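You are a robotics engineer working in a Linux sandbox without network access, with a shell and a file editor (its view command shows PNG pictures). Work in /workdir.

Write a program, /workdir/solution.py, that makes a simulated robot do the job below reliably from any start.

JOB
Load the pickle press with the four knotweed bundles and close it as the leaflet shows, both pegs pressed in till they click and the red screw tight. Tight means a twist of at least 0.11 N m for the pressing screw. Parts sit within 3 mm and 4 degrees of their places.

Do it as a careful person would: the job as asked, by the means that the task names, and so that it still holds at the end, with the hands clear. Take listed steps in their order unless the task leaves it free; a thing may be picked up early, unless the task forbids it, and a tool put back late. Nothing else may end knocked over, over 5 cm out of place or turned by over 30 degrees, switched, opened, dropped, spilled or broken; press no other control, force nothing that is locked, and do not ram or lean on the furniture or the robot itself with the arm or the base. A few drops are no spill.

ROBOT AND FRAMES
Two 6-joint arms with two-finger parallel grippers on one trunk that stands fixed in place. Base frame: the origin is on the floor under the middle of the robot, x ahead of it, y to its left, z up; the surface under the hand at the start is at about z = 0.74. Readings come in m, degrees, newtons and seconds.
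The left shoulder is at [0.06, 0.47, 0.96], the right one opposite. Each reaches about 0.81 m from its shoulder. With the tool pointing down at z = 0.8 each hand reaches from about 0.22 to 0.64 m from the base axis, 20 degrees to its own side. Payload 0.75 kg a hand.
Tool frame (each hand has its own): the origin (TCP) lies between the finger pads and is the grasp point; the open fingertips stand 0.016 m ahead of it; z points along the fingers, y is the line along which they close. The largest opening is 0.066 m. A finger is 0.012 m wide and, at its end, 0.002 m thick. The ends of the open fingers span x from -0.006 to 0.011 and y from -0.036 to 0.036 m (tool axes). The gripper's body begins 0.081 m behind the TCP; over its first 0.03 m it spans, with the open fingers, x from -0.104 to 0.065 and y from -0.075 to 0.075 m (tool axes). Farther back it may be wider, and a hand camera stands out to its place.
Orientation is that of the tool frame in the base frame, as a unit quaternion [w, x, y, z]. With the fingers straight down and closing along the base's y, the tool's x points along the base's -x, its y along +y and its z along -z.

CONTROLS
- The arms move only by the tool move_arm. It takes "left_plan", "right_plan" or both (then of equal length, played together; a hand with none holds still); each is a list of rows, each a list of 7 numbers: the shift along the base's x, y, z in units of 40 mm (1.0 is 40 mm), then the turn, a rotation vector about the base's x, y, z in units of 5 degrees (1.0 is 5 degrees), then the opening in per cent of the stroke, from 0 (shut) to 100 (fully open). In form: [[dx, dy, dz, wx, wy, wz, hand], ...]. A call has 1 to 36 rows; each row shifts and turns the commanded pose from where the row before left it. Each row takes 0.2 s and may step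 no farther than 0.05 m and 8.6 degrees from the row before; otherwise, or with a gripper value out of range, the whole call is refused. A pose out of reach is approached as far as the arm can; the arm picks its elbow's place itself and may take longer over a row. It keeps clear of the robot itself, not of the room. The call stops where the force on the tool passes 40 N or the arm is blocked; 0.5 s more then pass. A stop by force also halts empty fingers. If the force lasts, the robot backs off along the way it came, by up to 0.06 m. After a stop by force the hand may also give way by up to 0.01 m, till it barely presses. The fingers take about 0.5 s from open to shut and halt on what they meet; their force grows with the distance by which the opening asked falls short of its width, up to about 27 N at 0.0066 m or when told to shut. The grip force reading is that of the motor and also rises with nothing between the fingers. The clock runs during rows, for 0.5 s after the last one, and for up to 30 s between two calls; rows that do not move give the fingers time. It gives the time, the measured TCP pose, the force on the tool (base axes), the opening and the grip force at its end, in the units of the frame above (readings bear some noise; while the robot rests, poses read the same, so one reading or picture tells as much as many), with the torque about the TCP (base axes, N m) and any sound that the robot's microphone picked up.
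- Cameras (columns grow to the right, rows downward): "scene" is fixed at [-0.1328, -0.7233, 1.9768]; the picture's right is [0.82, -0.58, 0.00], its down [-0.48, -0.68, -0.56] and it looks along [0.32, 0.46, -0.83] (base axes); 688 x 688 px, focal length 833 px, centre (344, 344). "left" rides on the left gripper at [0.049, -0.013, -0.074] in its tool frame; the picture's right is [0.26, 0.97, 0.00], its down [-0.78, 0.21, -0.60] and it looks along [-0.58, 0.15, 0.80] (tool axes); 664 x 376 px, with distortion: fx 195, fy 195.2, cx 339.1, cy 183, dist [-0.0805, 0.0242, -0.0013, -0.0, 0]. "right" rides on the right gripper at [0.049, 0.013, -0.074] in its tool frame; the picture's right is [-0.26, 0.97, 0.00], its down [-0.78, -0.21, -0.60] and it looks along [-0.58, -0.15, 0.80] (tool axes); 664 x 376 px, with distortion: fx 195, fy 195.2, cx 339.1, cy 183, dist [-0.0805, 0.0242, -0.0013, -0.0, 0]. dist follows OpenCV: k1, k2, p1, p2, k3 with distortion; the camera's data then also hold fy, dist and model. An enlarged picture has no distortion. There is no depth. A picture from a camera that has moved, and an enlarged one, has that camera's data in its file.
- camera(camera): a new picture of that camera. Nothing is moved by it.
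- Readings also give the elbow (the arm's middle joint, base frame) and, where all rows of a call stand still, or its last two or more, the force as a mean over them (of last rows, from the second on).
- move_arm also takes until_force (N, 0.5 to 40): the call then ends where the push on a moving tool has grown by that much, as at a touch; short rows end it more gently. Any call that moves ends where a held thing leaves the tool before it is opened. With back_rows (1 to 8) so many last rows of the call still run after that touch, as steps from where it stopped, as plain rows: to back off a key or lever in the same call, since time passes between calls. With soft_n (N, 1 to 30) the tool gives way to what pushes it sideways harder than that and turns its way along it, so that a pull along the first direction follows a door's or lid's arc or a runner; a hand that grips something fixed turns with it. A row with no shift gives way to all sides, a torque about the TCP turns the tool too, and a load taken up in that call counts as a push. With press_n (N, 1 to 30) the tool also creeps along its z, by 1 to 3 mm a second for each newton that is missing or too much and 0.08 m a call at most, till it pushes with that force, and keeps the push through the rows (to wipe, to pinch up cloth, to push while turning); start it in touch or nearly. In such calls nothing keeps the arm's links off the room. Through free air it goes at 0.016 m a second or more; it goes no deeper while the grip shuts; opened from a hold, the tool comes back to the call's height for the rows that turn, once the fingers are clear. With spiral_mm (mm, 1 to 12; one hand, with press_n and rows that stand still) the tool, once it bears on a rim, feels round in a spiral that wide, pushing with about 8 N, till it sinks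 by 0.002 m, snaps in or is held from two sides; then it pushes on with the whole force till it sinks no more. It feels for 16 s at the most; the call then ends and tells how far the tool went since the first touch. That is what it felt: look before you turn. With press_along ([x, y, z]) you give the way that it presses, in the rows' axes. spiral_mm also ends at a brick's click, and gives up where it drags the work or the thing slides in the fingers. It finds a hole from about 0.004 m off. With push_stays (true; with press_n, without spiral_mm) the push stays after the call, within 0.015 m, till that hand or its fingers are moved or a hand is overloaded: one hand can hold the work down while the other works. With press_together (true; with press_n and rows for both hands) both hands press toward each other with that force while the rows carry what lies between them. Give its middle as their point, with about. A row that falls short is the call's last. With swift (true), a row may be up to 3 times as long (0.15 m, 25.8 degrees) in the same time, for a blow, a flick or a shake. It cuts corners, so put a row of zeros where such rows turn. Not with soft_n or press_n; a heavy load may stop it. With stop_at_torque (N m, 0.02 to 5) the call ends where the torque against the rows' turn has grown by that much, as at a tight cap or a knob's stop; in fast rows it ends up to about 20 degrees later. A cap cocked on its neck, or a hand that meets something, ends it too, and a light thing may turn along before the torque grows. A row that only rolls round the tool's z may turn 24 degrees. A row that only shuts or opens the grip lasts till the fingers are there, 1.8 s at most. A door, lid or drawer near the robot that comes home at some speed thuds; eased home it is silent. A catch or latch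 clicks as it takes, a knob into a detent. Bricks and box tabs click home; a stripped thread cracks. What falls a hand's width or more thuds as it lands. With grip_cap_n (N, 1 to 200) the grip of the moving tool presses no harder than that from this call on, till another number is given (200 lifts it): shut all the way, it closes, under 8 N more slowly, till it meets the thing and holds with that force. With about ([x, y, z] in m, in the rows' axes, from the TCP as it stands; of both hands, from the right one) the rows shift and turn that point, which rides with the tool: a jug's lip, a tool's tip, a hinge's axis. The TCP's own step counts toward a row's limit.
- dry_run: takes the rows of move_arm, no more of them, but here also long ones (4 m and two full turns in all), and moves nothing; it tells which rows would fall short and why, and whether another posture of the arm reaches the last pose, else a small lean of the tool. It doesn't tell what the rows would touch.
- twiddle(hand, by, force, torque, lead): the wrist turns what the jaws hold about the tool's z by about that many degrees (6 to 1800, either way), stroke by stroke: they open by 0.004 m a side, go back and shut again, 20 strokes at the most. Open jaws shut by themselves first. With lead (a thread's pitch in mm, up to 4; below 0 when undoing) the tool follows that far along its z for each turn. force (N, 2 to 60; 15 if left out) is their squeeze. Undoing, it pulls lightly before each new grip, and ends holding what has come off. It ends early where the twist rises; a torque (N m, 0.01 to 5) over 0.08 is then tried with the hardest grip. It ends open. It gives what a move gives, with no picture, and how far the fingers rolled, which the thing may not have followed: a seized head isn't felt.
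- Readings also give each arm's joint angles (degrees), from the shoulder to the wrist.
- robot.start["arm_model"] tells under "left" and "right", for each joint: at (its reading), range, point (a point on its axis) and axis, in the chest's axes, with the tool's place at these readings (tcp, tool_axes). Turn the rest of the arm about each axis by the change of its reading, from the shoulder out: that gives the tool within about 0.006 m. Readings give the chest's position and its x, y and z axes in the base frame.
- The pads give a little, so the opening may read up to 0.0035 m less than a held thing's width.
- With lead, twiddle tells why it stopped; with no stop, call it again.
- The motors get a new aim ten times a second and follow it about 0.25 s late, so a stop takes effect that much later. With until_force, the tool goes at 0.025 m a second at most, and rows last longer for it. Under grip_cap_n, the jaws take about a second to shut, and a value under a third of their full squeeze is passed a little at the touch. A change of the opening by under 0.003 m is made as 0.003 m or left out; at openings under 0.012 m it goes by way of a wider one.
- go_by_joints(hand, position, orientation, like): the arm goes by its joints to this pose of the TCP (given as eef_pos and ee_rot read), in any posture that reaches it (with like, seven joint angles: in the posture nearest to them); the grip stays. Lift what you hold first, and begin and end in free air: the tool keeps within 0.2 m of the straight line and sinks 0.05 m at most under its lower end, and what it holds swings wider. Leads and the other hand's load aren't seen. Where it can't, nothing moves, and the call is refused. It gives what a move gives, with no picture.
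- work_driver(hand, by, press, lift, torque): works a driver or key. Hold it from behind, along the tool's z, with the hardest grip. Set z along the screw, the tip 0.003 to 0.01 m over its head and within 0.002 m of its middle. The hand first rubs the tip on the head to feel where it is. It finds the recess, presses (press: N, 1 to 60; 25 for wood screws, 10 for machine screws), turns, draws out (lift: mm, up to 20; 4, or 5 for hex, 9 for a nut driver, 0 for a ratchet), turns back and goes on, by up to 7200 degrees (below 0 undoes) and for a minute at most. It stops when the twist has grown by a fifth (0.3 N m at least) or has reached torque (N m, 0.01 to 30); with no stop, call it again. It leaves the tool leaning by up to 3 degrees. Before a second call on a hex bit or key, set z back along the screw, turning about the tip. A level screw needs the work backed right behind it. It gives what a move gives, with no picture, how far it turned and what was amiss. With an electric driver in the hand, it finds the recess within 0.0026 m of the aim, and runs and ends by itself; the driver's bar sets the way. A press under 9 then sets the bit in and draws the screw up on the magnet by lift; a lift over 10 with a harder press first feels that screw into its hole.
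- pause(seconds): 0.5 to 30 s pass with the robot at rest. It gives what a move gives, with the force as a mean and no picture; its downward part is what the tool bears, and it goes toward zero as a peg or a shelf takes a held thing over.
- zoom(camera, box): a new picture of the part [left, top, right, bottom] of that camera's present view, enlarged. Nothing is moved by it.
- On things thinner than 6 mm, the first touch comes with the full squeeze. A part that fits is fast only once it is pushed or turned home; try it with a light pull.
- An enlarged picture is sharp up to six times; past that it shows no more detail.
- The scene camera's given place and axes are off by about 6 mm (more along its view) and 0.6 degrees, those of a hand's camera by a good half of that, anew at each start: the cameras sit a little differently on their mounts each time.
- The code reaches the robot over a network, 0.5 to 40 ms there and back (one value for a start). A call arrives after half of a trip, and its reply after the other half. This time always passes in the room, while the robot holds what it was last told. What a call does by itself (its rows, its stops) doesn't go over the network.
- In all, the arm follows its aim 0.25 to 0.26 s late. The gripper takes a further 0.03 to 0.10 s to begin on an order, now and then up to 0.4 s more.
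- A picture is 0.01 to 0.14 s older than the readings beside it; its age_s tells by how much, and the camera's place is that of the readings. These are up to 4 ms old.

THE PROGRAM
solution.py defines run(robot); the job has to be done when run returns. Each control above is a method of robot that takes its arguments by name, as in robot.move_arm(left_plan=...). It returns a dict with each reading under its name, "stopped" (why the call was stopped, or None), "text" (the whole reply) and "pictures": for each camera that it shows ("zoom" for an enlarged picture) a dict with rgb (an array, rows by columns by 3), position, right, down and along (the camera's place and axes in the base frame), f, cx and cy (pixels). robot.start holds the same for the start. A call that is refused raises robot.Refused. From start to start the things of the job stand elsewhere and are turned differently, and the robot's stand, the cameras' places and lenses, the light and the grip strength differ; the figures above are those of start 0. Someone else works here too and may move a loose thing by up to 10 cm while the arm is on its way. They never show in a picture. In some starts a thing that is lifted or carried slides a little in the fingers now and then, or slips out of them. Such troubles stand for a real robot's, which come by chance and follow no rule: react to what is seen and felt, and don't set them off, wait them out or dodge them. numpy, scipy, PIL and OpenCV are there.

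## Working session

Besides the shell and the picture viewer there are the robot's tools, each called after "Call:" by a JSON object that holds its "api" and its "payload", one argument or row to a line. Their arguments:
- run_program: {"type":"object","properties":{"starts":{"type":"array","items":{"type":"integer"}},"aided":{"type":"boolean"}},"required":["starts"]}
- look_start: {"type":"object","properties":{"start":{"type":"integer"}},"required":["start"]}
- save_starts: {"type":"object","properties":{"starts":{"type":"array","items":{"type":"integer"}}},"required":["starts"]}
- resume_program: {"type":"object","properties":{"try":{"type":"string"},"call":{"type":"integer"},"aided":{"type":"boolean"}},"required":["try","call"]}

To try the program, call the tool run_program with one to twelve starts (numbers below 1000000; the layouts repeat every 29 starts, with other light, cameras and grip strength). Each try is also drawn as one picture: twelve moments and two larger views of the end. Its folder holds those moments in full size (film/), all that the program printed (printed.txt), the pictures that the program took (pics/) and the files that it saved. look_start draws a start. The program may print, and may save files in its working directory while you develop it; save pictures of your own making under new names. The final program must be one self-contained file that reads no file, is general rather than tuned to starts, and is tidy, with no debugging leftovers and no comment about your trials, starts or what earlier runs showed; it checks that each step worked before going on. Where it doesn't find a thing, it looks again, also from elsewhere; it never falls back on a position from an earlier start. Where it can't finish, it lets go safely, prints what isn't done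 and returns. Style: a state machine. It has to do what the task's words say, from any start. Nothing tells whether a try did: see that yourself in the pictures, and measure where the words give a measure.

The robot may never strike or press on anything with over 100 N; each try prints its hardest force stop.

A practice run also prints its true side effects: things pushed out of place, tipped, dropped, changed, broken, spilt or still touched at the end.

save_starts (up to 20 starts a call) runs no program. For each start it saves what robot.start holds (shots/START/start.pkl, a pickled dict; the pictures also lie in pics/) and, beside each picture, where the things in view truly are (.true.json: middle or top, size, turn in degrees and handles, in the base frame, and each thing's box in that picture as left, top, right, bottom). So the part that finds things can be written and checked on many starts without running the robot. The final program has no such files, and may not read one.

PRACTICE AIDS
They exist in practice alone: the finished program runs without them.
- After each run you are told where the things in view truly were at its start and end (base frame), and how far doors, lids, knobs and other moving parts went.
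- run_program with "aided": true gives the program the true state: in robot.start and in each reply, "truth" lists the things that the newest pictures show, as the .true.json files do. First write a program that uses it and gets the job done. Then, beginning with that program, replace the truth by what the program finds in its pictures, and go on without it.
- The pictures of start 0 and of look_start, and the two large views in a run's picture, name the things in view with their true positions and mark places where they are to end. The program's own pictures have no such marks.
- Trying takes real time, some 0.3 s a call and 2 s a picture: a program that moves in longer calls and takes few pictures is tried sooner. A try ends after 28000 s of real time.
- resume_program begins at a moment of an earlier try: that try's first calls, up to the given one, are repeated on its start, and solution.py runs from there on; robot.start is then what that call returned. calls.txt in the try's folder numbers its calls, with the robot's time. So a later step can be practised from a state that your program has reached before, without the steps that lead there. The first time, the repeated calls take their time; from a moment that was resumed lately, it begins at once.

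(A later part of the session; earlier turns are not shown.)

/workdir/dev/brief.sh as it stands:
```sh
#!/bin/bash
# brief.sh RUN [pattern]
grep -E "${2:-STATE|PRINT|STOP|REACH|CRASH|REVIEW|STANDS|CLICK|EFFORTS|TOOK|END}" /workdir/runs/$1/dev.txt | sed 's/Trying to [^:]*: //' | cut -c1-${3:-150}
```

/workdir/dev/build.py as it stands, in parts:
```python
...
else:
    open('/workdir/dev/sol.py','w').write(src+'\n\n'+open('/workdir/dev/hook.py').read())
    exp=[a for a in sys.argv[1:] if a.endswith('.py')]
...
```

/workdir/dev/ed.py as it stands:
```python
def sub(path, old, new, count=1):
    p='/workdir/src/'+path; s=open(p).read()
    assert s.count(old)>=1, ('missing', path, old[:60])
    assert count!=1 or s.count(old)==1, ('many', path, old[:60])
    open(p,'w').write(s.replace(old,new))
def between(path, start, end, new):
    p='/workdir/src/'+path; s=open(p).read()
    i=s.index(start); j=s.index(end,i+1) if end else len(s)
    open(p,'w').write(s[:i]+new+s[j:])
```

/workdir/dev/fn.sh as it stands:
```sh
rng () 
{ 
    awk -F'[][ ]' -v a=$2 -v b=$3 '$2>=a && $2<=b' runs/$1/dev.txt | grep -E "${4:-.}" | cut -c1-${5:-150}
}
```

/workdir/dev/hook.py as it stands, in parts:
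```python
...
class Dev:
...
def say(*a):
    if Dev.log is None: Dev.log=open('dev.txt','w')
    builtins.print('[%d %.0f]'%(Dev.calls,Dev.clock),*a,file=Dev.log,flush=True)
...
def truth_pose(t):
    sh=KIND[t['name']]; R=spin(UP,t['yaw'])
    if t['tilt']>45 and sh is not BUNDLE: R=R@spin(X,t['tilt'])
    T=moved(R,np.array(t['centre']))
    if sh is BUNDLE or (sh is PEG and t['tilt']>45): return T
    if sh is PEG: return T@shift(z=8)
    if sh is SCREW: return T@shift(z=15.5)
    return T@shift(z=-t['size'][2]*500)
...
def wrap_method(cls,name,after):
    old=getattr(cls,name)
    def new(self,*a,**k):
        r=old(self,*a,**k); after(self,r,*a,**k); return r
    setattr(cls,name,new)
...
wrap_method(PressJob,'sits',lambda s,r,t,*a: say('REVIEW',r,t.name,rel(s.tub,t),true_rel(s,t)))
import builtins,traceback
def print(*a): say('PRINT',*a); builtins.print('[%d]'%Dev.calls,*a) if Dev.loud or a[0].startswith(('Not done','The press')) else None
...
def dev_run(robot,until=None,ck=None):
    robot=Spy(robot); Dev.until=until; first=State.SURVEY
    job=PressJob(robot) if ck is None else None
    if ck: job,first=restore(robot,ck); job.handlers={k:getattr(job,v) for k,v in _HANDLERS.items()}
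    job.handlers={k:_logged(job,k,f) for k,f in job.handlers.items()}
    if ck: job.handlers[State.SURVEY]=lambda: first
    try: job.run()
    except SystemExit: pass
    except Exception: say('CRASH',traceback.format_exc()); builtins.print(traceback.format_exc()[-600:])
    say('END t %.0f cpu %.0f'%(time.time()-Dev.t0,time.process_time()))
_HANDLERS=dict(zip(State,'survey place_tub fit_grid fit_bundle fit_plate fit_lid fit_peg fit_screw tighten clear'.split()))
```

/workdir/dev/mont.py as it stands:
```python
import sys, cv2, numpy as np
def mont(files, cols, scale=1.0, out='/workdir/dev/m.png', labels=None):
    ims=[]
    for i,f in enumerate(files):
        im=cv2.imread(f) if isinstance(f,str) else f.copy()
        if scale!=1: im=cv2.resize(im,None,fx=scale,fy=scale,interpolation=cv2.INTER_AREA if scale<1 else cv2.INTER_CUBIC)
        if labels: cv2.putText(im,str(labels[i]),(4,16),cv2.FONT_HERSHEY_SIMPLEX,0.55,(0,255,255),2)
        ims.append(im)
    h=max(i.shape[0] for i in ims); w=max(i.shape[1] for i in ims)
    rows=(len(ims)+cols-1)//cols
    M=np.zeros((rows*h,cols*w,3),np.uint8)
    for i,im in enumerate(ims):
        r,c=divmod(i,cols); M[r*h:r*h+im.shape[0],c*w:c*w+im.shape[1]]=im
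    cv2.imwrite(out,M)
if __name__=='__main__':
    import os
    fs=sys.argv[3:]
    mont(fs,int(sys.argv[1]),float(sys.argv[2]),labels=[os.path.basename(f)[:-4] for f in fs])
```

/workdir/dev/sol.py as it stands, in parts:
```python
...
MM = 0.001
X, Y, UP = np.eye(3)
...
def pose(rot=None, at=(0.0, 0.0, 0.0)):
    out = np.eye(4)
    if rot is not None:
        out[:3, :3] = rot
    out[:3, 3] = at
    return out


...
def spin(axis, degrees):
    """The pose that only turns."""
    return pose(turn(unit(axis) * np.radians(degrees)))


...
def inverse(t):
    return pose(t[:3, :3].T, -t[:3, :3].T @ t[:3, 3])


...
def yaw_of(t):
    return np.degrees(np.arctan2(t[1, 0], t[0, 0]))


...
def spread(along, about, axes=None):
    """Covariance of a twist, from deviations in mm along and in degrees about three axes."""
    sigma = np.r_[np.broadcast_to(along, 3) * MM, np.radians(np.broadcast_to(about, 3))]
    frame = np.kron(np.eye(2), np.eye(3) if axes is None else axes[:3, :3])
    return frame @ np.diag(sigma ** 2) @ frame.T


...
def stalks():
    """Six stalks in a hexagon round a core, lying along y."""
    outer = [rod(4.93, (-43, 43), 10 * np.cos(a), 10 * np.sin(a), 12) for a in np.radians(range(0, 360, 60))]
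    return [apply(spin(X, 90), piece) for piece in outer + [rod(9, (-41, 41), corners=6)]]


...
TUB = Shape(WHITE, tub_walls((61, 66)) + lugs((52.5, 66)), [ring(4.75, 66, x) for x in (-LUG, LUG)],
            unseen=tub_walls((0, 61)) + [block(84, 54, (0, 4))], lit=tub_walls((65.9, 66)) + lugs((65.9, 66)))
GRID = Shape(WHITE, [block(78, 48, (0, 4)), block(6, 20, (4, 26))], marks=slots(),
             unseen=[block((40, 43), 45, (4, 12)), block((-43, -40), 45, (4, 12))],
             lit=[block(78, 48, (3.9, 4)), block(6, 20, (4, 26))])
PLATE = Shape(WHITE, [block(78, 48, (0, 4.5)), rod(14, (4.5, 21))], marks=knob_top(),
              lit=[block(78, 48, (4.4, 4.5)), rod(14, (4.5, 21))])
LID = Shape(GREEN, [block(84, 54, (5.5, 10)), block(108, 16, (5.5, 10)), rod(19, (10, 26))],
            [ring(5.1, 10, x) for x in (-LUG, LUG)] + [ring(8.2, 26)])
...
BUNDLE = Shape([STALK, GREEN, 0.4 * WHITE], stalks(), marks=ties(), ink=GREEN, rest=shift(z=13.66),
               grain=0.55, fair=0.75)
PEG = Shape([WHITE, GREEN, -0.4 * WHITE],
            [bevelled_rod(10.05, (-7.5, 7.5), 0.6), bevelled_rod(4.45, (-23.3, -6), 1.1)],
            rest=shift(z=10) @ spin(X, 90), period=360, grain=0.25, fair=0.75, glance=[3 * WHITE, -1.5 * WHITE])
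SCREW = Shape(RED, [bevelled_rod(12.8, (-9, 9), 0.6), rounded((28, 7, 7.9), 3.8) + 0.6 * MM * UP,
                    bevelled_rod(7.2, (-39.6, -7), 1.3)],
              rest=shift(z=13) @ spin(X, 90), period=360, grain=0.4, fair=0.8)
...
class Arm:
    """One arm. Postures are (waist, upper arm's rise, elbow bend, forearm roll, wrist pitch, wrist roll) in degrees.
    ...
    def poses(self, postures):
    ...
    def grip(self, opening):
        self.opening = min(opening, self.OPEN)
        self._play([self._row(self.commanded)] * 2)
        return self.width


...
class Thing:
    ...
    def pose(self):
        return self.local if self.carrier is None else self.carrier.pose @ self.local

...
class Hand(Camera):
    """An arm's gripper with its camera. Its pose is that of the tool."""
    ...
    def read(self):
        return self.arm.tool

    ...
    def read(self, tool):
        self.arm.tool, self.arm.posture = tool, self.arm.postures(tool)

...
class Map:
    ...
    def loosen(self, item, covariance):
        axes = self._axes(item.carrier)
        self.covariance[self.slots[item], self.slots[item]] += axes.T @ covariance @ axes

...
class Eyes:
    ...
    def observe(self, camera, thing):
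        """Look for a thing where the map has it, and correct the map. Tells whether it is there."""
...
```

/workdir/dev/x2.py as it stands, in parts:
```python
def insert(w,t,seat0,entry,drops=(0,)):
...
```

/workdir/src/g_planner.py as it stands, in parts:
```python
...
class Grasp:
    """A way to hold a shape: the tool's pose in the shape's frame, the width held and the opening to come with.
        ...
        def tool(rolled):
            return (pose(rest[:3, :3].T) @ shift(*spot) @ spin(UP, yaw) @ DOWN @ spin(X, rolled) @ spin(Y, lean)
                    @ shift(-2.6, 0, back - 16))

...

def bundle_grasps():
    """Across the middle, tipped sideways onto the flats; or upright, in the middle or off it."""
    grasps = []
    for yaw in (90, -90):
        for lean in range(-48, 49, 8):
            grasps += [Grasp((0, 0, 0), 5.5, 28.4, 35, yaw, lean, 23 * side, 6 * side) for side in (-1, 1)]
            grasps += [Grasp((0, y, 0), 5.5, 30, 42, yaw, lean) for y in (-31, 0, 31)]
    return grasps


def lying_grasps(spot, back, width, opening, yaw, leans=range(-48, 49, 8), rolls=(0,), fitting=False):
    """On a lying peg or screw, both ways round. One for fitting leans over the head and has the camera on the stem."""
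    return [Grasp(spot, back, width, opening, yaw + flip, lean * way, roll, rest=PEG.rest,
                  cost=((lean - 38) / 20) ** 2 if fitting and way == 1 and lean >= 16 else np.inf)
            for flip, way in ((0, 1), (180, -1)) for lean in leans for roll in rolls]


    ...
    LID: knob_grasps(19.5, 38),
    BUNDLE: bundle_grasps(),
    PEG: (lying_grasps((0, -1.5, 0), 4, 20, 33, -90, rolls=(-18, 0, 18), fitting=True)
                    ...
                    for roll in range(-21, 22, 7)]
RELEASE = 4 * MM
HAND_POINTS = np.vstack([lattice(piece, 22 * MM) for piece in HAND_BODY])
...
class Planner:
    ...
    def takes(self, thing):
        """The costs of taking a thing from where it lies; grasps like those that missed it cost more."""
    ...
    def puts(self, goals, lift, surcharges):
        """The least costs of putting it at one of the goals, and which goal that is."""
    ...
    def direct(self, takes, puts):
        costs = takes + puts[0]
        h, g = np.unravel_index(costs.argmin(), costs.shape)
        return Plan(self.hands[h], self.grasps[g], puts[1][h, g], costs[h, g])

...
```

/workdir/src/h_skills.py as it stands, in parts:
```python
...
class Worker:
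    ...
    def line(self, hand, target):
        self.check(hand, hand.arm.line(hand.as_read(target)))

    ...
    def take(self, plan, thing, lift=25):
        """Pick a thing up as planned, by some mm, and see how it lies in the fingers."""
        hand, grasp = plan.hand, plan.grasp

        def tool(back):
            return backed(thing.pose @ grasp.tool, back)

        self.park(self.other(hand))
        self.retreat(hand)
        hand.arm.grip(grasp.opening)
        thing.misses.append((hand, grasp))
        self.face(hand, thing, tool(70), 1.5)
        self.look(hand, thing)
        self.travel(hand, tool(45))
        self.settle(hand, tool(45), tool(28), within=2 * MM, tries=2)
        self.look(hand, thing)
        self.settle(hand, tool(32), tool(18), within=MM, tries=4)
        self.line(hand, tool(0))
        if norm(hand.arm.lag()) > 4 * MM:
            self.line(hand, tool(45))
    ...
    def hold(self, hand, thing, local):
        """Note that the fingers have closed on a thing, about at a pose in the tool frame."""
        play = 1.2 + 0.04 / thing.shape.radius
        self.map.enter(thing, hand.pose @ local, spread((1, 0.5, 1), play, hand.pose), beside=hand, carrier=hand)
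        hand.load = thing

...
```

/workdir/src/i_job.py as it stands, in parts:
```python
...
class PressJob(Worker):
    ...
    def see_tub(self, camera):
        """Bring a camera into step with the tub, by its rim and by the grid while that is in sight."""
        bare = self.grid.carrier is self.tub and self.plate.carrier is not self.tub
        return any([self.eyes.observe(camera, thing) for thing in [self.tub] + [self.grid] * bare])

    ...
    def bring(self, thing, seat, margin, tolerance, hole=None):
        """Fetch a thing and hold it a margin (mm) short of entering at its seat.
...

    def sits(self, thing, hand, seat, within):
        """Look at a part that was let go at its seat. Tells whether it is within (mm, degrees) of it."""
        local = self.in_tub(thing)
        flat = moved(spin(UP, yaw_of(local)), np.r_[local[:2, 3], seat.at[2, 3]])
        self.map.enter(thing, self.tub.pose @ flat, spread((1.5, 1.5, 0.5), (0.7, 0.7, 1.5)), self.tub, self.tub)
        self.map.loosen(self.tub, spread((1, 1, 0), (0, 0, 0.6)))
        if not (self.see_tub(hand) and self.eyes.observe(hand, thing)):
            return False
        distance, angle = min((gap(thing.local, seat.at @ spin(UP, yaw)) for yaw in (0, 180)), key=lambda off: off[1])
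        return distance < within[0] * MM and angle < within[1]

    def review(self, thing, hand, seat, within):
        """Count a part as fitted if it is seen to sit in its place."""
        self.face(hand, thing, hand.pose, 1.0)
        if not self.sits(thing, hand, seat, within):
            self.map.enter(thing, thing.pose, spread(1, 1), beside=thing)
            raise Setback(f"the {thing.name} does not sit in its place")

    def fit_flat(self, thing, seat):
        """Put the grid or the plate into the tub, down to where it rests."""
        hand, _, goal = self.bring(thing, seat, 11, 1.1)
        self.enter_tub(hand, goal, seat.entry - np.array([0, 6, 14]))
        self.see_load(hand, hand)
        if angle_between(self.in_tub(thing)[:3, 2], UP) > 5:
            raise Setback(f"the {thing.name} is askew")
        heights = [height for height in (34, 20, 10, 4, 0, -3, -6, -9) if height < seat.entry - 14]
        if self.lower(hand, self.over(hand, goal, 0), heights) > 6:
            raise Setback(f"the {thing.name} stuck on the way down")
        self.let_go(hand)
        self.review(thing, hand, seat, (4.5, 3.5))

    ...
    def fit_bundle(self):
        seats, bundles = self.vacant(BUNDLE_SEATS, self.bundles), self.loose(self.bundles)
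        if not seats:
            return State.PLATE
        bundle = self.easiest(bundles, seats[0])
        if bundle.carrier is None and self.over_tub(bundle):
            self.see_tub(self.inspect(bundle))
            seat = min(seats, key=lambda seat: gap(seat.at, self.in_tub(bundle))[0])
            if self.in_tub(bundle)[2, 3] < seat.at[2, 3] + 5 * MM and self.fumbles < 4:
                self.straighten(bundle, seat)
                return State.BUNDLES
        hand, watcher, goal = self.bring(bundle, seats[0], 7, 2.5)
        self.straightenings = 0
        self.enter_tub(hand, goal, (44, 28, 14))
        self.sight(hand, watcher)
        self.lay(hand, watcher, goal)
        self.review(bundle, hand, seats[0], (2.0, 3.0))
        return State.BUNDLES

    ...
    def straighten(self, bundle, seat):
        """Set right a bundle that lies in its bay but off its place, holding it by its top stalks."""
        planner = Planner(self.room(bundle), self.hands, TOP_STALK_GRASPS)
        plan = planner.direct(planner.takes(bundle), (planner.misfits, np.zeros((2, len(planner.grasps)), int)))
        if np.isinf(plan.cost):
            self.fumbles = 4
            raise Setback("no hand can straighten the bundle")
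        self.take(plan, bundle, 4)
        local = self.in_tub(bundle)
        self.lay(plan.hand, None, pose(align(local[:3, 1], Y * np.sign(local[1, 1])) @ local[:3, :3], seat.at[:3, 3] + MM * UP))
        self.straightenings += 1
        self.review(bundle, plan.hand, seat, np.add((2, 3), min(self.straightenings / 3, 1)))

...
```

View /workdir/runs/050_start4/film.png

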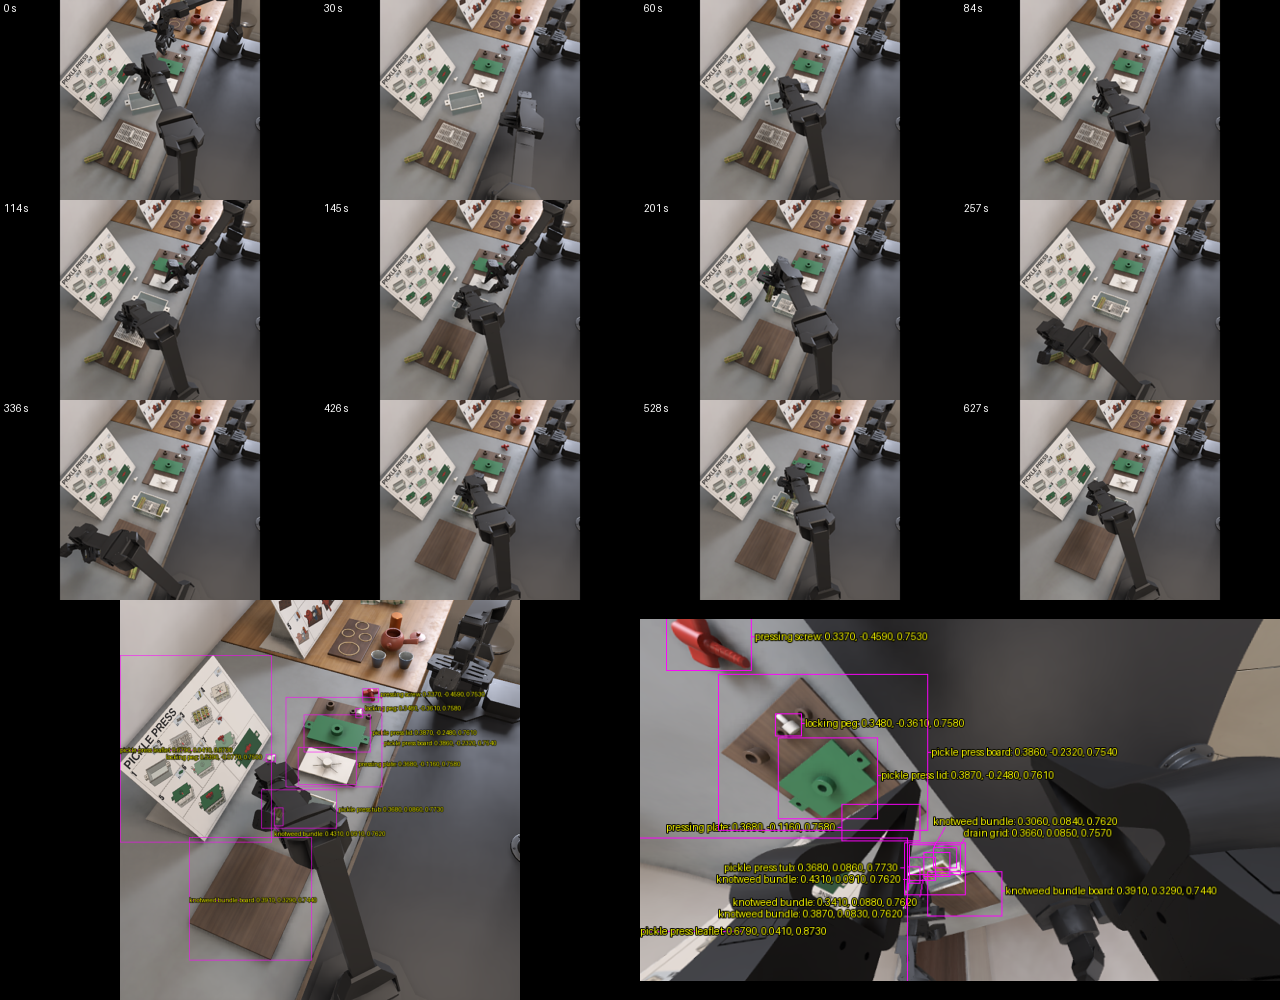

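```bash
cd /workdir; cat > /tmp/e3.py <<'EOF'
import sys; sys.path.insert(0,'/workdir/dev')
from ed import *
between('g_planner.py','def bundle_grasps','def lying_grasps','''def bundle_grasps(back, play):
    """Across the middle, tipped sideways onto the flats; or upright, in the middle or off it."""
    grasps = []
    for yaw in (90, -90):
        for lean in range(-48, 49, 8):
            grasps += [Grasp((0, 0, 0), back, 27.3, 27.3 + play, yaw, lean, 23 * side, 6 * side) for side in (-1, 1)]
            grasps += [Grasp((0, y, 0), max(back + 1, 3), 29, 29 + 1.5 * play, yaw, lean) for y in (-31, 0, 31)]
    return grasps


''')
sub('g_planner.py','BUNDLE: bundle_grasps(),','BUNDLE: bundle_grasps(4, 8),')
between('g_planner.py','TOP_STALK_GRASPS','RELEASE =','''BAY_GRASPS = bundle_grasps(0, 4.5)
''')
sub('i_job.py','TOP_STALK_GRASPS','BAY_GRASPS')
sub('i_job.py','its place, holding it by its top stalks.','its place.')
sub('i_job.py','planner.direct(planner.takes(bundle), (planner.misfits, np.zeros((2, len(planner.grasps)), int)))','planner.direct(planner.takes(bundle), planner.puts(self.tub.pose @ seat.poses[-2:], 30, 0))')
sub('i_job.py','seat.at[:3, 3] + MM * UP))','seat.at[:3, 3] + 2 * MM * UP))')
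sub('h_skills.py','''            hand.arm.grip(grasp.opening)
            self.line(hand, tool(45))
            self.map.loosen(thing, spread((8''','''            hand.arm.grip(max(grasp.opening, width + 5 * MM))
            self.line(hand, tool(45))
            self.map.loosen(thing, spread((8''')
sub('i_job.py','''    def sits(self, thing, hand, seat, within):''','''    def sits(self, thing, cameras, seat, within):''')
sub('i_job.py','''        if not (self.see_tub(hand) and self.eyes.observe(hand, thing)):
            return False''','''        if not any([self.see_tub(camera) and self.eyes.observe(camera, thing) for camera in cameras if camera]):
            return False''')
sub('i_job.py','def review(self, thing, hand, seat, within):','def review(self, thing, hand, watcher, seat, within):')
sub('i_job.py','self.sits(thing, hand, seat, within)','self.sits(thing, (hand, watcher), seat, within)')
sub('i_job.py','hand, _, goal = self.bring(thing, seat, 11, 1.1)','hand, watcher, goal = self.bring(thing, seat, 11, 1.1)')
sub('i_job.py','self.review(thing, hand, seat, (4.5, 3.5))','self.review(thing, hand, watcher, seat, (4.5, 3.5))')
sub('i_job.py','self.review(bundle, hand, seats[0], (2.0, 3.0))','self.review(bundle, hand, watcher, seats[0], (2.3, 3.2))')
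sub('i_job.py','self.review(bundle, plan.hand, seat, np.add((2, 3), min(self.straightenings / 3, 1)))','self.review(bundle, plan.hand, None, seat, np.add((2.3, 3.2), min(self.straightenings / 4, 0.7)))')
s=open('/workdir/dev/hook.py').read()
s=s.replace("import builtins,traceback",'''def all_true(job):
    if not Dev.truth.get(TUB) or not job.tub.known: return ''
    tub=truth_pose(Dev.truth[TUB][0]); tub=tub if tub[:3,0]@job.tub.pose[:3,0]>0 else tub@spin(UP,180); out=[]
    for sh,n in ((GRID,'G'),(BUNDLE,'B'),(PLATE,'P'),(LID,'L'),(PEG,'p'),(SCREW,'S')):
        for c in Dev.truth.get(sh,[]):
            T=inverse(tub)@truth_pose(c); p=T[:3,3]*1000
            if abs(p[0])<110 and abs(p[1])<55: out.append('%s(%.1f %.1f %.0f y%.0f t%s)'%(n,*p,(yaw_of(T)+90)%180-90,c['tilt']))
    return ' '.join(out)
wrap_method(PressJob,'sits',lambda s,r,t,*a: say('ALL',all_true(s)))
import builtins,traceback''')
s=s.replace("    say('END t","    say('FINAL',all_true(job))\n    say('END t")
open('/workdir/dev/hook.py','w').write(s)
EOF
python3 /tmp/e3.py; echo "def run(robot): dev_run(robot,until=State.LID)" > dev/x12.py; python3 dev/build.py dev/x12.py
```

```text
(no output)
```

Call:
{"api": "run_program", "payload": {
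  "starts": [1,3,6,8,9,10],
  "aided": true
}}

```text
start 1: the program ran to its end; ended at 1160 s after 785 calls; force stops 0; side effects: none; picture: runs/051_start1/film.png
truly, at the start (base frame, m): pickle press tub middle [0.404, -0.026, 0.773], turned -180.0 degrees; drain grid middle [0.378, 0.15, 0.76], turned 117.0 degrees; knotweed bundle middle [0.518, 0.332, 0.759], turned -79.0 degrees; knotweed bundle middle [0.363, 0.35, 0.762], turned 0.0 degrees; knotweed bundle middle [0.417, 0.347, 0.762], turned 3.0 degrees; knotweed bundle middle [0.547, 0.179, 0.754], turned -165.0 degrees; pressing plate middle [0.41, -0.189, 0.758], turned 0.0 degrees; pickle press lid middle [0.41, -0.309, 0.761], turned 0.0 degrees; locking peg middle [0.622, -0.484, 0.75], turned 127.0 degrees; locking peg middle [0.477, -0.515, 0.75], turned 159.0 degrees; pressing screw middle [0.449, -0.441, 0.761], turned -88.0 degrees; knotweed bundle board middle [0.392, 0.286, 0.744], turned -88.0 degrees; pickle press leaflet middle [0.682, 0.005, 0.873], turned -84.0 degrees; pickle press board middle [0.41, -0.293, 0.754], turned -90.0 degrees
truly, at the end (base frame, m): pickle press tub middle [0.4, -0.012, 0.773], turned -179.0 degrees; drain grid middle [0.398, -0.01, 0.757], turned 1.0 degrees; knotweed bundle middle [0.459, -0.011, 0.762], turned 180.0 degrees; knotweed bundle middle [0.339, -0.011, 0.762], turned 1.0 degrees; knotweed bundle middle [0.423, -0.011, 0.762], turned -177.0 degrees; knotweed bundle middle [0.375, -0.012, 0.762], turned -178.0 degrees; pressing plate middle [0.401, -0.011, 0.786], turned 1.0 degrees; pickle press lid middle [0.395, -0.335, 0.761], turned -3.0 degrees; locking peg middle [0.622, -0.484, 0.75], turned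 127.0 degrees; locking peg middle [0.477, -0.515, 0.75], turned 159.0 degrees; pressing screw middle [0.449, -0.439, 0.761], turned -88.0 degrees; pickle press leaflet middle [0.682, 0.005, 0.873], turned -84.0 degrees; pickle press board middle [0.41, -0.293, 0.754], turned -90.0 degrees; knotweed bundle board middle [0.392, 0.285, 0.744], turned -88.0 degrees

start 3: the program ran to its end; ended at 872 s after 570 calls; force stops 0; side effects: none; picture: runs/051_start3/film.png
truly, at the start (base frame, m): pickle press tub middle [0.464, 0.107, 0.773], turned 6.0 degrees; drain grid middle [0.47, 0.318, 0.761], turned -94.0 degrees; knotweed bundle middle [0.329, 0.24, 0.754], turned 157.0 degrees; knotweed bundle middle [0.433, 0.493, 0.762], turned -2.0 degrees; knotweed bundle middle [0.487, 0.489, 0.762], turned 1.0 degrees; knotweed bundle middle [0.587, 0.434, 0.759], turned 66.0 degrees; pressing plate middle [0.476, -0.034, 0.758], turned 2.0 degrees; pickle press lid middle [0.479, -0.154, 0.761], turned 2.0 degrees; locking peg middle [0.318, -0.257, 0.75], turned 142.0 degrees; locking peg middle [0.488, -0.246, 0.758], turned -48.0 degrees; pressing screw middle [0.599, -0.35, 0.753], turned 112.0 degrees; pickle press board middle [0.479, -0.138, 0.754], turned -88.0 degrees; knotweed bundle board middle [0.46, 0.428, 0.744], turned -90.0 degrees; pickle press leaflet middle [0.724, 0.159, 0.873], turned -92.0 degrees
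truly, at the end (base frame, m): pickle press tub middle [0.468, 0.111, 0.773], turned 3.0 degrees; drain grid middle [0.469, 0.109, 0.757], turned 3.0 degrees; knotweed bundle middle [0.404, 0.11, 0.762], turned -176.0 degrees; knotweed bundle middle [0.442, 0.115, 0.762], turned 3.0 degrees; knotweed bundle middle [0.493, 0.109, 0.762], turned -178.0 degrees; knotweed bundle middle [0.528, 0.112, 0.762], turned 3.0 degrees; pressing plate middle [0.476, -0.034, 0.758], turned 2.0 degrees; pickle press lid middle [0.479, -0.154, 0.761], turned 2.0 degrees; locking peg middle [0.318, -0.257, 0.75], turned 142.0 degrees; locking peg middle [0.488, -0.246, 0.758], turned -48.0 degrees; pressing screw middle [0.599, -0.35, 0.753], turned 112.0 degrees
[570] Not done: lay the four bundles on the grid; put the plate on the bundles; put the lid on; press both pegs in till they click; put the screw into the lid; tighten the screw

start 6: the program ran to its end; ended at 615 s after 515 calls; force stops 0; side effects: none; picture: runs/051_start6/film.png
truly, at the start (base frame, m): pickle press tub middle [0.486, 0.07, 0.773], turned -89.0 degrees; drain grid middle [0.46, 0.266, 0.761], turned 0.0 degrees; knotweed bundle middle [0.365, 0.474, 0.759], turned -5.0 degrees; knotweed bundle middle [0.433, 0.393, 0.762], turned -2.0 degrees; knotweed bundle middle [0.487, 0.389, 0.762], turned 1.0 degrees; knotweed bundle middle [0.62, 0.484, 0.754], turned -38.0 degrees; pressing plate middle [0.447, -0.13, 0.758], turned -3.0 degrees; pickle press lid middle [0.44, -0.25, 0.761], turned -3.0 degrees; locking peg middle [0.408, -0.466, 0.75], turned 27.0 degrees; locking peg middle [0.477, -0.376, 0.758], turned 66.0 degrees; pressing screw middle [0.314, -0.37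, 0.757], turned 53.0 degrees; pickle press board middle [0.441, -0.234, 0.754], turned -93.0 degrees; knotweed bundle board middle [0.46, 0.328, 0.744], turned -90.0 degrees; pickle press leaflet middle [0.728, 0.059, 0.873], turned -93.0 degrees
truly, at the end (base frame, m): pickle press tub middle [0.327, 0.179, 0.779], turned -89.0 degrees; drain grid middle [0.453, 0.224, 0.761], turned 94.0 degrees; knotweed bundle middle [0.365, 0.474, 0.759], turned -5.0 degrees; knotweed bundle middle [0.433, 0.393, 0.762], turned -2.0 degrees; knotweed bundle middle [0.487, 0.389, 0.762], turned 1.0 degrees; knotweed bundle middle [0.62, 0.484, 0.754], turned -38.0 degrees; pressing plate middle [0.447, -0.13, 0.758], turned -3.0 degrees; pickle press lid middle [0.44, -0.25, 0.761], turned -3.0 degrees; locking peg middle [0.408, -0.466, 0.75], turned 27.0 degrees; locking peg middle [0.477, -0.376, 0.758], turned 66.0 degrees; pressing screw middle [0.314, -0.37, 0.757], turned 53.0 degrees; pickle press board middle [0.441, -0.234, 0.754], turned -93.0 degrees
[515] Not done: put the grid into the tub; lay the four bundles on the grid; put the plate on the bundles; put the lid on; press both pegs in till they click; put the screw into the lid; tighten the screw

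start 8: the program ran to its end; ended at 599 s after 358 calls; force stops 0; side effects: none; picture: runs/051_start8/film.png
truly, at the start (base frame, m): pickle press tub middle [0.483, 0.029, 0.773], turned -10.0 degrees; drain grid middle [0.51, 0.216, 0.761], turned 0.0 degrees; knotweed bundle middle [0.474, 0.462, 0.754], turned -86.0 degrees; knotweed bundle middle [0.483, 0.343, 0.762], turned -2.0 degrees; knotweed bundle middle [0.537, 0.339, 0.762], turned 1.0 degrees; knotweed bundle middle [0.74, 0.381, 0.754], turned -158.0 degrees; pressing plate middle [0.511, -0.149, 0.758], turned -6.0 degrees; pickle press lid middle [0.5, -0.269, 0.761], turned -6.0 degrees; locking peg middle [0.486, -0.475, 0.75], turned -179.0 degrees; locking peg middle [0.361, -0.472, 0.75], turned -3.0 degrees; pressing screw middle [0.606, -0.518, 0.753], turned 135.0 degrees; pickle press board middle [0.501, -0.253, 0.754], turned -96.0 degrees; knotweed bundle board middle [0.51, 0.278, 0.744], turned -90.0 degrees
truly, at the end (base frame, m): pickle press tub middle [0.459, 0.083, 0.773], turned 3.0 degrees; drain grid middle [0.458, 0.083, 0.757], turned 2.0 degrees; knotweed bundle middle [0.474, 0.462, 0.754], turned -86.0 degrees; knotweed bundle middle [0.462, 0.205, 0.762], turned 116.0 degrees; knotweed bundle middle [0.537, 0.339, 0.762], turned 1.0 degrees; knotweed bundle middle [0.74, 0.381, 0.754], turned -158.0 degrees; pressing plate middle [0.511, -0.149, 0.758], turned -6.0 degrees; pickle press lid middle [0.5, -0.269, 0.761], turned -6.0 degrees; locking peg middle [0.486, -0.475, 0.75], turned -179.0 degrees; locking peg middle [0.361, -0.472, 0.75], turned -3.0 degrees; pressing screw middle [0.606, -0.518, 0.753], turned 135.0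 degrees
[358] Not done: lay the four bundles on the grid; put the plate on the bundles; put the lid on; press both pegs in till they click; put the screw into the lid; tighten the screw

start 9: the program ran to its end; ended at 780 s after 510 calls; force stops 0; side effects: none; picture: runs/051_start9/film.png
truly, at the start (base frame, m): pickle press tub middle [0.477, 0.073, 0.773], turned -179.0 degrees; drain grid middle [0.46, 0.266, 0.761], turned 0.0 degrees; knotweed bundle middle [0.366, 0.486, 0.758], turned -29.0 degrees; knotweed bundle middle [0.417, 0.377, 0.762], turned 20.0 degrees; knotweed bundle middle [0.487, 0.389, 0.762], turned 1.0 degrees; knotweed bundle middle [0.587, 0.24, 0.754], turned -2.0 degrees; pressing plate middle [0.423, -0.095, 0.758], turned -134.0 degrees; pickle press lid middle [0.452, -0.258, 0.761], turned 0.0 degrees; locking peg middle [0.296, -0.345, 0.75], turned 23.0 degrees; locking peg middle [0.738, -0.229, 0.75], turned 72.0 degrees; pressing screw middle [0.491, -0.424, 0.751], turned -125.0 degrees; pickle press board middle [0.452, -0.242, 0.754], turned -90.0 degrees; knotweed bundle board middle [0.46, 0.328, 0.744], turned -90.0 degrees
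truly, at the end (base frame, m): pickle press tub middle [0.429, 0.107, 0.773], turned 160.0 degrees; drain grid middle [0.431, 0.108, 0.757], turned -20.0 degrees; knotweed bundle middle [0.49, 0.084, 0.762], turned 161.0 degrees; knotweed bundle middle [0.374, 0.126, 0.762], turned -18.0 degrees; knotweed bundle middle [0.452, 0.1, 0.762], turned -18.0 degrees; knotweed bundle middle [0.407, 0.115, 0.762], turned -20.0 degrees; pressing plate middle [0.428, 0.108, 0.786], turned 160.0 degrees; pickle press lid middle [0.452, -0.258, 0.761], turned 0.0 degrees; locking peg middle [0.296, -0.345, 0.75], turned 23.0 degrees; locking peg middle [0.738, -0.229, 0.75], turned 72.0 degrees; pressing screw middle [0.491, -0.424, 0.751], turned -125.0 degrees; knotweed bundle board middle [0.46, 0.328, 0.744], turned -90.0 degrees; pickle press leaflet middle [0.726, 0.027, 0.873], turned -93.0 degrees; pickle press board middle [0.452, -0.242, 0.754], turned -90.0 degrees

start 10: the program ran to its end; ended at 720 s after 482 calls; force stops 0; side effects: none; picture: runs/051_start10/film.png
truly, at the start (base frame, m): pickle press tub middle [0.458, -0.007, 0.773], turned -175.0 degrees; drain grid middle [0.461, 0.217, 0.761], turned -2.0 degrees; knotweed bundle middle [0.384, 0.342, 0.762], turned 0.0 degrees; knotweed bundle middle [0.438, 0.345, 0.762], turned -4.0 degrees; knotweed bundle middle [0.492, 0.339, 0.762], turned -1.0 degrees; knotweed bundle middle [0.611, 0.324, 0.754], turned -10.0 degrees; pressing plate middle [0.411, -0.163, 0.758], turned 4.0 degrees; pickle press lid middle [0.419, -0.283, 0.761], turned 4.0 degrees; locking peg middle [0.335, -0.518, 0.75], turned 83.0 degrees; locking peg middle [0.638, -0.266, 0.75],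 turned -149.0 degrees; pressing screw middle [0.411, -0.449, 0.753], turned 82.0 degrees; pickle press board middle [0.418, -0.267, 0.754], turned -86.0 degrees; knotweed bundle board middle [0.463, 0.279, 0.744], turned -92.0 degrees; pickle press leaflet middle [0.725, 0.01, 0.873], turned -90.0 degrees
truly, at the end (base frame, m): pickle press tub middle [0.416, 0.08, 0.773], turned 178.0 degrees; drain grid middle [0.414, 0.08, 0.757], turned -2.0 degrees; knotweed bundle middle [0.475, 0.077, 0.762], turned 178.0 degrees; knotweed bundle middle [0.352, 0.082, 0.762], turned 0.0 degrees; knotweed bundle middle [0.436, 0.082, 0.762], turned -1.0 degrees; knotweed bundle middle [0.611, 0.324, 0.754], turned -10.0 degrees; pressing plate middle [0.411, -0.163, 0.758], turned 4.0 degrees; pickle press lid middle [0.419, -0.283, 0.761], turned 4.0 degrees; locking peg middle [0.335, -0.518, 0.75], turned 83.0 degrees; locking peg middle [0.638, -0.266, 0.75], turned -149.0 degrees; pressing screw middle [0.411, -0.449, 0.753], turned 82.0 degrees; pickle press board middle [0.418, -0.267, 0.754], turned -86.0 degrees
[482] Not done: lay the four bundles on the grid; put the plate on the bundles; put the lid on; press both pegs in till they click; put the screw into the lid; tighten the screw
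```

```bash
cd /workdir; for s in 1 3 6 8 9 10; do echo == $s; dev/brief.sh 051_start$s 'PRINT|STOP|REACH|CRASH|REVIEW|END|FINAL' 135; done
```

```text
== 1
[100 126] PRINT the grid stuck on the way down
[111 134] PRINT the tub is not where it was
[129 156] PRINT the tub is not where it was
[199 259] REVIEW True grid [-1.2  1.1  3.9] yaw 0.5 tilt 0.2 TRUE [-1.  1.  4.] yaw 0 tilt 0
[290 396] REVIEW True bundle [60.  -0.9 21.5] yaw -0.5 tilt 0.3 TRUE [59. -1. 22.] yaw 0 tilt 0
[322 482] PRINT the bundle caught on the tub
[339 501] PRINT the bundle caught on the tub
[396 550] REVIEW False bundle [-60.4  -4.4  21.6] yaw 2.3 tilt 0.4 TRUE [-61.1  -4.9  22. ] yaw 2 tilt 0
[396 550] PRINT the bundle does not sit in its place
[433 603] REVIEW True bundle [-60.2  -0.6  21.5] yaw -0.0 tilt 0.1 TRUE [-60.  -1.  22.] yaw 0 tilt 0
[465 685] PRINT the bundle caught on the tub
[483 704] PRINT the bundle caught on the tub
[518 742] PRINT the left arm was held back: something is in its way
[584 849] REVIEW True bundle [23.1 -0.5 21.5] yaw 2.0 tilt 0.0 TRUE [23.  -1.4 22. ] yaw 2 tilt 0
[638 944] PRINT the bundle caught on the tub
[653 955] PRINT the bundle has slid in the fingers
[734 1079] REVIEW True bundle [-24.7   0.6  21.7] yaw 1.1 tilt 0.3 TRUE [-25.    0.4  22. ] yaw 1 tilt 123
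[785 1159] REVIEW True plate [ 1.1  0.3 35.4] yaw 0.3 tilt 0.2 TRUE [ 1.   1.  35.5] yaw 0 tilt 0
[785 1159] FINAL G(-2.0 2.0 4 y0 t0) B(59.0 -0.0 22 y-1 t0) B(-61.0 2.1 22 y0 t0) B(23.0 0.6 22 y2 t0) B(-25.0 0.4 22 y1 t123) P(1.0 1.
[785 1159] END t 1364 cpu 497
== 3
[96 132] REVIEW True grid [-1.9  0.9  4. ] yaw -0.2 tilt 0.2 TRUE [-2.   0.2  4. ] yaw 0 tilt 0
[171 255] REVIEW True bundle [59.   1.4 21.6] yaw 0.9 tilt 0.4 TRUE [58.5  1.9 22. ] yaw 1 tilt 0
[256 386] REVIEW True bundle [-61.9   0.4  21.5] yaw 2.8 tilt 0.5 TRUE [-62.2   0.4  22. ] yaw 3 tilt 0
[320 497] REVIEW True bundle [24.3  1.1 21.5] yaw -0.9 tilt 0.4 TRUE [24.1 -0.1 22. ] yaw -1 tilt 0
[383 590] REVIEW False bundle [-25.8   2.9  21.5] yaw 0.0 tilt 0.1 TRUE [-25.8   3.3  22. ] yaw 0 tilt 0
[383 590] PRINT the bundle does not sit in its place
[424 650] REVIEW False bundle [-25.7   4.6  21.4] yaw 0.5 tilt 0.2 TRUE [-25.7   4.8  22. ] yaw 1 tilt 0
[424 650] PRINT the bundle does not sit in its place
[443 685] PRINT the fingers met something on the way to the bundle
[460 716] PRINT the fingers met something on the way to the bundle
[493 757] REVIEW False bundle [-24.6   4.9  20.1] yaw 0.7 tilt 1.1 TRUE [-25.7   4.8  22. ] yaw 1 tilt 0
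[493 757] PRINT the bundle does not sit in its place
[535 817] REVIEW False bundle [-24.9   3.2  21.6] yaw -0.1 tilt 0.1 TRUE [-24.9   3.3  22. ] yaw 0 tilt 0
[535 817] PRINT the bundle does not sit in its place
[569 866] REVIEW False bundle [-24.4   4.9  21.7] yaw 0.5 tilt 0.2 TRUE [-25.8   5.4  22. ] yaw 0 tilt 0
[569 866] PRINT the bundle does not sit in its place
[570 872] PRINT Not done: lay the four bundles on the grid; put the plate on the bundles; put the lid on; press both pegs in till they 
[570 872] FINAL G(0.9 -2.0 4 y0 t0) B(-64.0 2.4 22 y1 t0) B(-25.8 5.4 22 y0 t0) B(24.9 -3.3 22 y-1 t0) B(60.0 -2.1 22 y0 t0)
[570 872] END t 983 cpu 323
== 6
[99 110] PRINT the tub met something on the way down
[174 219] PRINT the grid could not be lined up
[219 256] PRINT the grid could not be lined up
[264 293] PRINT the grid could not be lined up
[335 393] PRINT the grid could not be lined up
[379 437] PRINT the grid could not be lined up
[427 482] PRINT the grid could not be lined up
[501 581] PRINT the grid could not be lined up
[515 615] PRINT Not done: put the grid into the tub; lay the four bundles on the grid; put the plate on the bundles; put the lid on; pr
[515 615] FINAL 
[515 615] END t 742 cpu 182
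== 8
[147 182] REVIEW True grid [ 0.6 -0.7  4. ] yaw -0.3 tilt 0.1 TRUE [ 1. -1.  4.] yaw 0 tilt 0
[179 265] PRINT the bundle caught on the tub
[188 285] PRINT the left arm was held back: something is in its way
[205 302] PRINT the left arm was held back: something is in its way
[250 404] PRINT the bundle caught on the tub
[297 511] PRINT the bundle caught on the tub
[316 534] PRINT the bundle caught on the tub
[342 560] PRINT the left arm was held back: something is in its way
[358 599] PRINT Not done: lay the four bundles on the grid; put the plate on the bundles; put the lid on; press both pegs in till they 
[358 599] FINAL G(1.0 -0.1 4 y-1 t0)
[358 599] END t 719 cpu 209
== 9
[107 122] PRINT the grid is not where it was
[157 195] REVIEW True grid [-0.9  1.8  4. ] yaw 0.1 tilt 0.2 TRUE [-1.6  1.5  4. ] yaw 0 tilt 0
[220 301] REVIEW True bundle [61.  -0.2 21.7] yaw 1.0 tilt 0.5 TRUE [60.7 -0.2 22. ] yaw 1 tilt 0
[282 402] REVIEW True bundle [-59.8  -0.5  21.6] yaw 1.8 tilt 0.2 TRUE [-59.1  -1.3  22. ] yaw 2 tilt 0
[348 520] REVIEW True bundle [21.8  1.6 21.5] yaw 2.1 tilt 0.1 TRUE [21.8  1.5 22. ] yaw 2 tilt 0
[402 610] REVIEW False bundle [-24.1   2.9  21.5] yaw 1.4 tilt 0.1 TRUE [-24.4   2.8  22. ] yaw 2 tilt 0
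[402 610] PRINT the bundle does not sit in its place
[449 680] REVIEW True bundle [-24.1   1.   21.6] yaw 0.0 tilt 0.1 TRUE [-23.8   0.9  22. ] yaw 0 tilt 0
[472 734] PRINT the tub is not to be seen
[510 779] REVIEW True plate [-1.5 -0.2 35.1] yaw 0.4 tilt 0.1 TRUE [-1.3  0.6 35.5] yaw 0 tilt 0
[510 779] FINAL G(1.5 1.6 4 y0 t0) B(65.2 -0.7 22 y1 t0) B(-58.2 -1.0 22 y2 t0) B(24.0 1.3 22 y2 t0) B(-23.4 -0.0 22 y0 t0) P(-1.3 0.6 
[510 779] END t 986 cpu 336
== 10
[80 136] STOP stopped in row 6 (left hand): the held thing left the tool; the commanded pose is now the measured one
[81 137] PRINT the grid slipped out of the fingers
[138 214] REVIEW True grid [0.8 0.1 4. ] yaw 0.7 tilt 0.1 TRUE [1.  0.1 4. ] yaw 1 tilt 0
[200 322] REVIEW True bundle [61.6 -0.3 21.7] yaw 1.3 tilt 0.4 TRUE [62.1  1.3 22. ] yaw 2 tilt 0
[270 432] REVIEW True bundle [-61.2  -0.1  21.7] yaw 1.9 tilt 0.3 TRUE [-61.1  -0.3  22. ] yaw 3 tilt 0
[298 505] PRINT the bundle has slid in the fingers
[313 522] PRINT the bundle has slid in the fingers
[327 535] PRINT the bundle has slid in the fingers
[350 558] PRINT the bundle has slid in the fingers
[404 608] REVIEW False bundle [21.6  4.6 21.3] yaw 0.2 tilt 0.1 TRUE [20.8  4.1 22. ] yaw 0 tilt 0
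[404 608] PRINT the bundle does not sit in its place
[444 664] REVIEW False bundle [21.1  2.  17.8] yaw -0.6 tilt 1.3 TRUE [19.8  4.7 22. ] yaw 0 tilt 0
[444 664] PRINT the bundle does not sit in its place
[481 714] REVIEW False bundle [20.9  3.2 21.5] yaw 0.4 tilt 0.2 TRUE [19.9  2.7 22. ] yaw 1 tilt 0
[481 714] PRINT the bundle does not sit in its place
[482 720] PRINT Not done: lay the four bundles on the grid; put the plate on the bundles; put the lid on; press both pegs in till they 
[482 720] FINAL G(-2.0 -0.1 4 y0 t0) B(59.1 -0.9 22 y0 t0) B(-64.0 -0.2 22 y2 t0) B(19.9 2.7 22 y1 t0)
[482 720] END t 955 cpu 320
```

```bash
cd /workdir; . dev/fn.sh; rng 051_start8 158 190 'TOOK|SIGHT|line|settle|lowered|PRINT|direct|inhand|WATCH' 140; rng 051_start3 358 383 'TOOK|SIGHT|line|settle|lowered|PRINT|direct|inhand|WATCH|grip|REVIEW|ALL' 150
```

```text
[158 237] line left [482.4 384.1 772.4] lag [ 0.4 -0.6 -0.2] F [2.  0.1 2.2] w 41.0
[161 240] line left [479.3 384.1 793.7] lag [2.7 0.1 3.2] F [ 3.6  0.4 -3.8] w 27.7
[162 240] inhand left True [-0.1  0.2  1.2  0.3  0.3 -0.2]
[162 240] TOOK bundle left yaw lean roll -90 8 0 cost 5.0
[162 240] direct inf
[164 244] WATCHER right
[169 256] settle left lag [-0.5 -0.2 -0.1] trim [ 0.3  0.1 -0.4 -1.  -0.4  0.9]
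[174 256] inhand right True [-0.9 -0.4 -0.5  0.6 -1.9 -1. ]
[175 256] inhand left True [ 0.6 -0.8 -1.2  0.7 -1.1 -0.1]
[175 256] SIGHT bundle [59.4 -0.9 96.7] yaw -0.0 tilt 5.3 TRUE [60. -1. 97.] yaw -1 tilt 6
[176 260] line left [412.2 116.6 818.6] lag [ 0.2 -0.8  0. ] F [ 0.9 -0.3  1.4] w 27.7
[177 262] line left [414.4 117.2 804.1] lag [-2.  -1.4 -1.5] F [ 1.4 -1.   2.9] w 27.7
[178 263] line left [417.1 114.8 796.5] lag [-4.7  1.  -7.9] F [ 2.4 -1.8 10.1] w 27.5
[178 263] lowered 21.9
[179 265] line left [416.8 116.6 806.8] lag [ 0.3 -1.8  4.7] F [ 0.8 -1.1 -3.8] w 27.7
[179 265] PRINT Trying to lay the four bundles on the grid: the bundle caught on the tub
[180 267] line left [415.9 117.8 841.3] lag [ 0.9 -1.2  5.5] F [-0.1  0.  -4.1] w 27.7
[181 267] inhand left True [ 3.4 -2.3 -6.3  0.8  1.4 -0.2]
[181 267] direct 7.3
[183 271] WATCHER right
[188 285] PRINT Trying to lay the four bundles on the grid: the left arm was held back: something is in its way
[189 287] line left [403.5  44.2 842.3] lag [3.3 0.3 4.4] F [-7.1  8.8 -0.8] w 27.7
[190 287] inhand left True [-0.2  0.   0.6 -0.1  0.4 -0.1]
[190 287] direct 7.9
[358 571] line left [439.1  83.1 790.2] lag [ 1.3 -2.4  1.1] F [-1.2  0.9  2. ] w 27.7
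[358 571] lowered 12.9
[363 571] inhand right True [ 1.2 -0.3 -1.4  0.4  1.3 -0.5]
[364 571] inhand left True [ 1.4 -0.2 -1.3  0.5  1.5 -0.3]
[364 571] SIGHT bundle [-24.3   1.9  37.6] yaw 0.0 tilt 0.3 TRUE [-25.    1.2  38. ] yaw 0 tilt 0
[368 581] settle left lag [1.2 0.8 0.4] trim [ 0.5  0.2 -0.5 -1.6 -0.5  1.5]
[373 581] inhand right True [ 1.7 -0.4 -2.5  0.6  1.2 -0.2]
[374 581] inhand left True [ 1.5 -0.4 -2.1  0.7  1.2 -0.2]
[374 581] SIGHT bundle [-24.   -0.5  25.6] yaw -0.2 tilt 0.4 TRUE [-25.2  -0.8  25. ] yaw 0 tilt 0
[375 586] grip left 33.0 -> 32.7 0.0
[376 588] line left [438.8  87.8 816.8] lag [-0.1 -0.6  4.6] F [ 4.2 -3.6 -3.4] w 32.7
[383 590] REVIEW False bundle [-25.8   2.9  21.5] yaw 0.0 tilt 0.1 TRUE [-25.8   3.3  22. ] yaw 0 tilt 0
[383 590] ALL G(1.1 0.9 4 y0 t0) B(-64.2 0.6 22 y1 t0) B(-25.8 3.3 22 y0 t0) B(24.1 -0.1 22 y-1 t0) B(60.3 0.7 22 y1 t0)
[383 590] PRINT Trying to lay the four bundles on the grid: the bundle does not sit in its place
```

```bash
cd /workdir; . dev/fn.sh; rng 051_start3 330 360 'TOOK|SIGHT|line|direct' 150; dev/brief.sh 051_start3 'ALL' ; ls runs/051_start3/v | awk -F_ '$1>=369 && $1<=383' | tr '\n' ' '; cd runs/051_start3/v; python3 /workdir/dev/mont.py 2 0.9 0373_right_bundle.jpg 0374_left_bundle.jpg 0380_left_bundle.jpg 0383_right_bundle.jpg
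```

```text
[331 540] line left [431.3 469.  772.2] lag [ 1.   0.2 -0.1] F [ 0.4 -0.2  2.3] w 40.7
[334 543] line left [427.9 468.  795.2] lag [3.9 0.5 1.8] F [ 2.2  1.1 -3.7] w 27.7
[335 543] TOOK bundle left yaw lean roll -90 8 0 cost 1.7
[335 543] direct 1.1
[348 558] SIGHT bundle [-21.3  -0.9  95.1] yaw 0.8 tilt 1.4 TRUE [-23.3  -2.   96. ] yaw 1 tilt 2
[355 563] SIGHT bundle [-22.3   0.1  87.1] yaw 0.0 tilt 0.5 TRUE [-24.2  -0.9  88. ] yaw 0 tilt 1
[356 568] line left [440.5  81.6 820.7] lag [-0.1 -0.9  0.6] F [-1.2  2.1  1.9] w 27.7
[357 569] line left [439.6  82.7 804.2] lag [ 0.8 -2.   1.1] F [-1.   0.1  1.1] w 27.7
[358 571] line left [439.1  83.1 790.2] lag [ 1.3 -2.4  1.1] F [-1.2  0.9  2. ] w 27.7
[96 132] ALL G(-2.0 0.2 4 y0 t0)
[171 255] ALL G(-1.9 1.2 4 y0 t0) B(58.5 1.9 22 y1 t0)
[256 386] ALL G(2.1 0.8 4 y0 t0) B(-62.2 0.4 22 y3 t0) B(61.3 0.7 22 y1 t0)
[320 497] ALL G(1.1 0.9 4 y0 t0) B(-63.2 0.5 22 y3 t0) B(24.1 -0.1 22 y-1 t0) B(60.3 0.7 22 y1 t0)
[383 590] ALL G(1.1 0.9 4 y0 t0) B(-64.2 0.6 22 y1 t0) B(-25.8 3.3 22 y0 t0) B(24.1 -0.1 22 y-1 t0) B(60.3 0.7 22 y1 t0)
[424 650] ALL G(0.1 1.0 4 y1 t0) B(-64.1 0.5 22 y0 t0) B(-25.7 4.8 22 y1 t0) B(23.1 0.4 22 y0 t0) B(59.3 1.9 22 y1 t0)
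[493 757] ALL G(0.9 -1.1 4 y0 t0) B(-62.9 3.4 22 y-1 t0) B(-25.7 4.8 22 y1 t0) B(24.9 -1.7 22 y-1 t0) B(60.1 -1.2 22 y-1 t0)
[535 817] ALL G(1.9 -2.1 4 y0 t0) B(-63.0 2.3 22 y1 t0) B(-24.9 3.3 22 y0 t0) B(24.9 -3.3 22 y-1 t0) B(61.0 -2.2 22 y0 t0)
[569 866] ALL G(0.9 -2.0 4 y0 t0) B(-64.0 2.4 22 y1 t0) B(-25.8 5.4 22 y0 t0) B(24.9 -3.3 22 y-1 t0) B(60.0 -2.1 22 y0 t0)
0369_right_tub.jpg 0370_right_grid.jpg 0371_left_tub.jpg 0372_left_grid.jpg 0373_right_bundle.jpg 0374_left_bundle.jpg 0378_left_tub.jpg 0379_left_grid.jpg 0380_left_bundle.jpg 0381_right_tub.jpg 0382_right_grid.jpg 0383_right_bundle.jpg 
```

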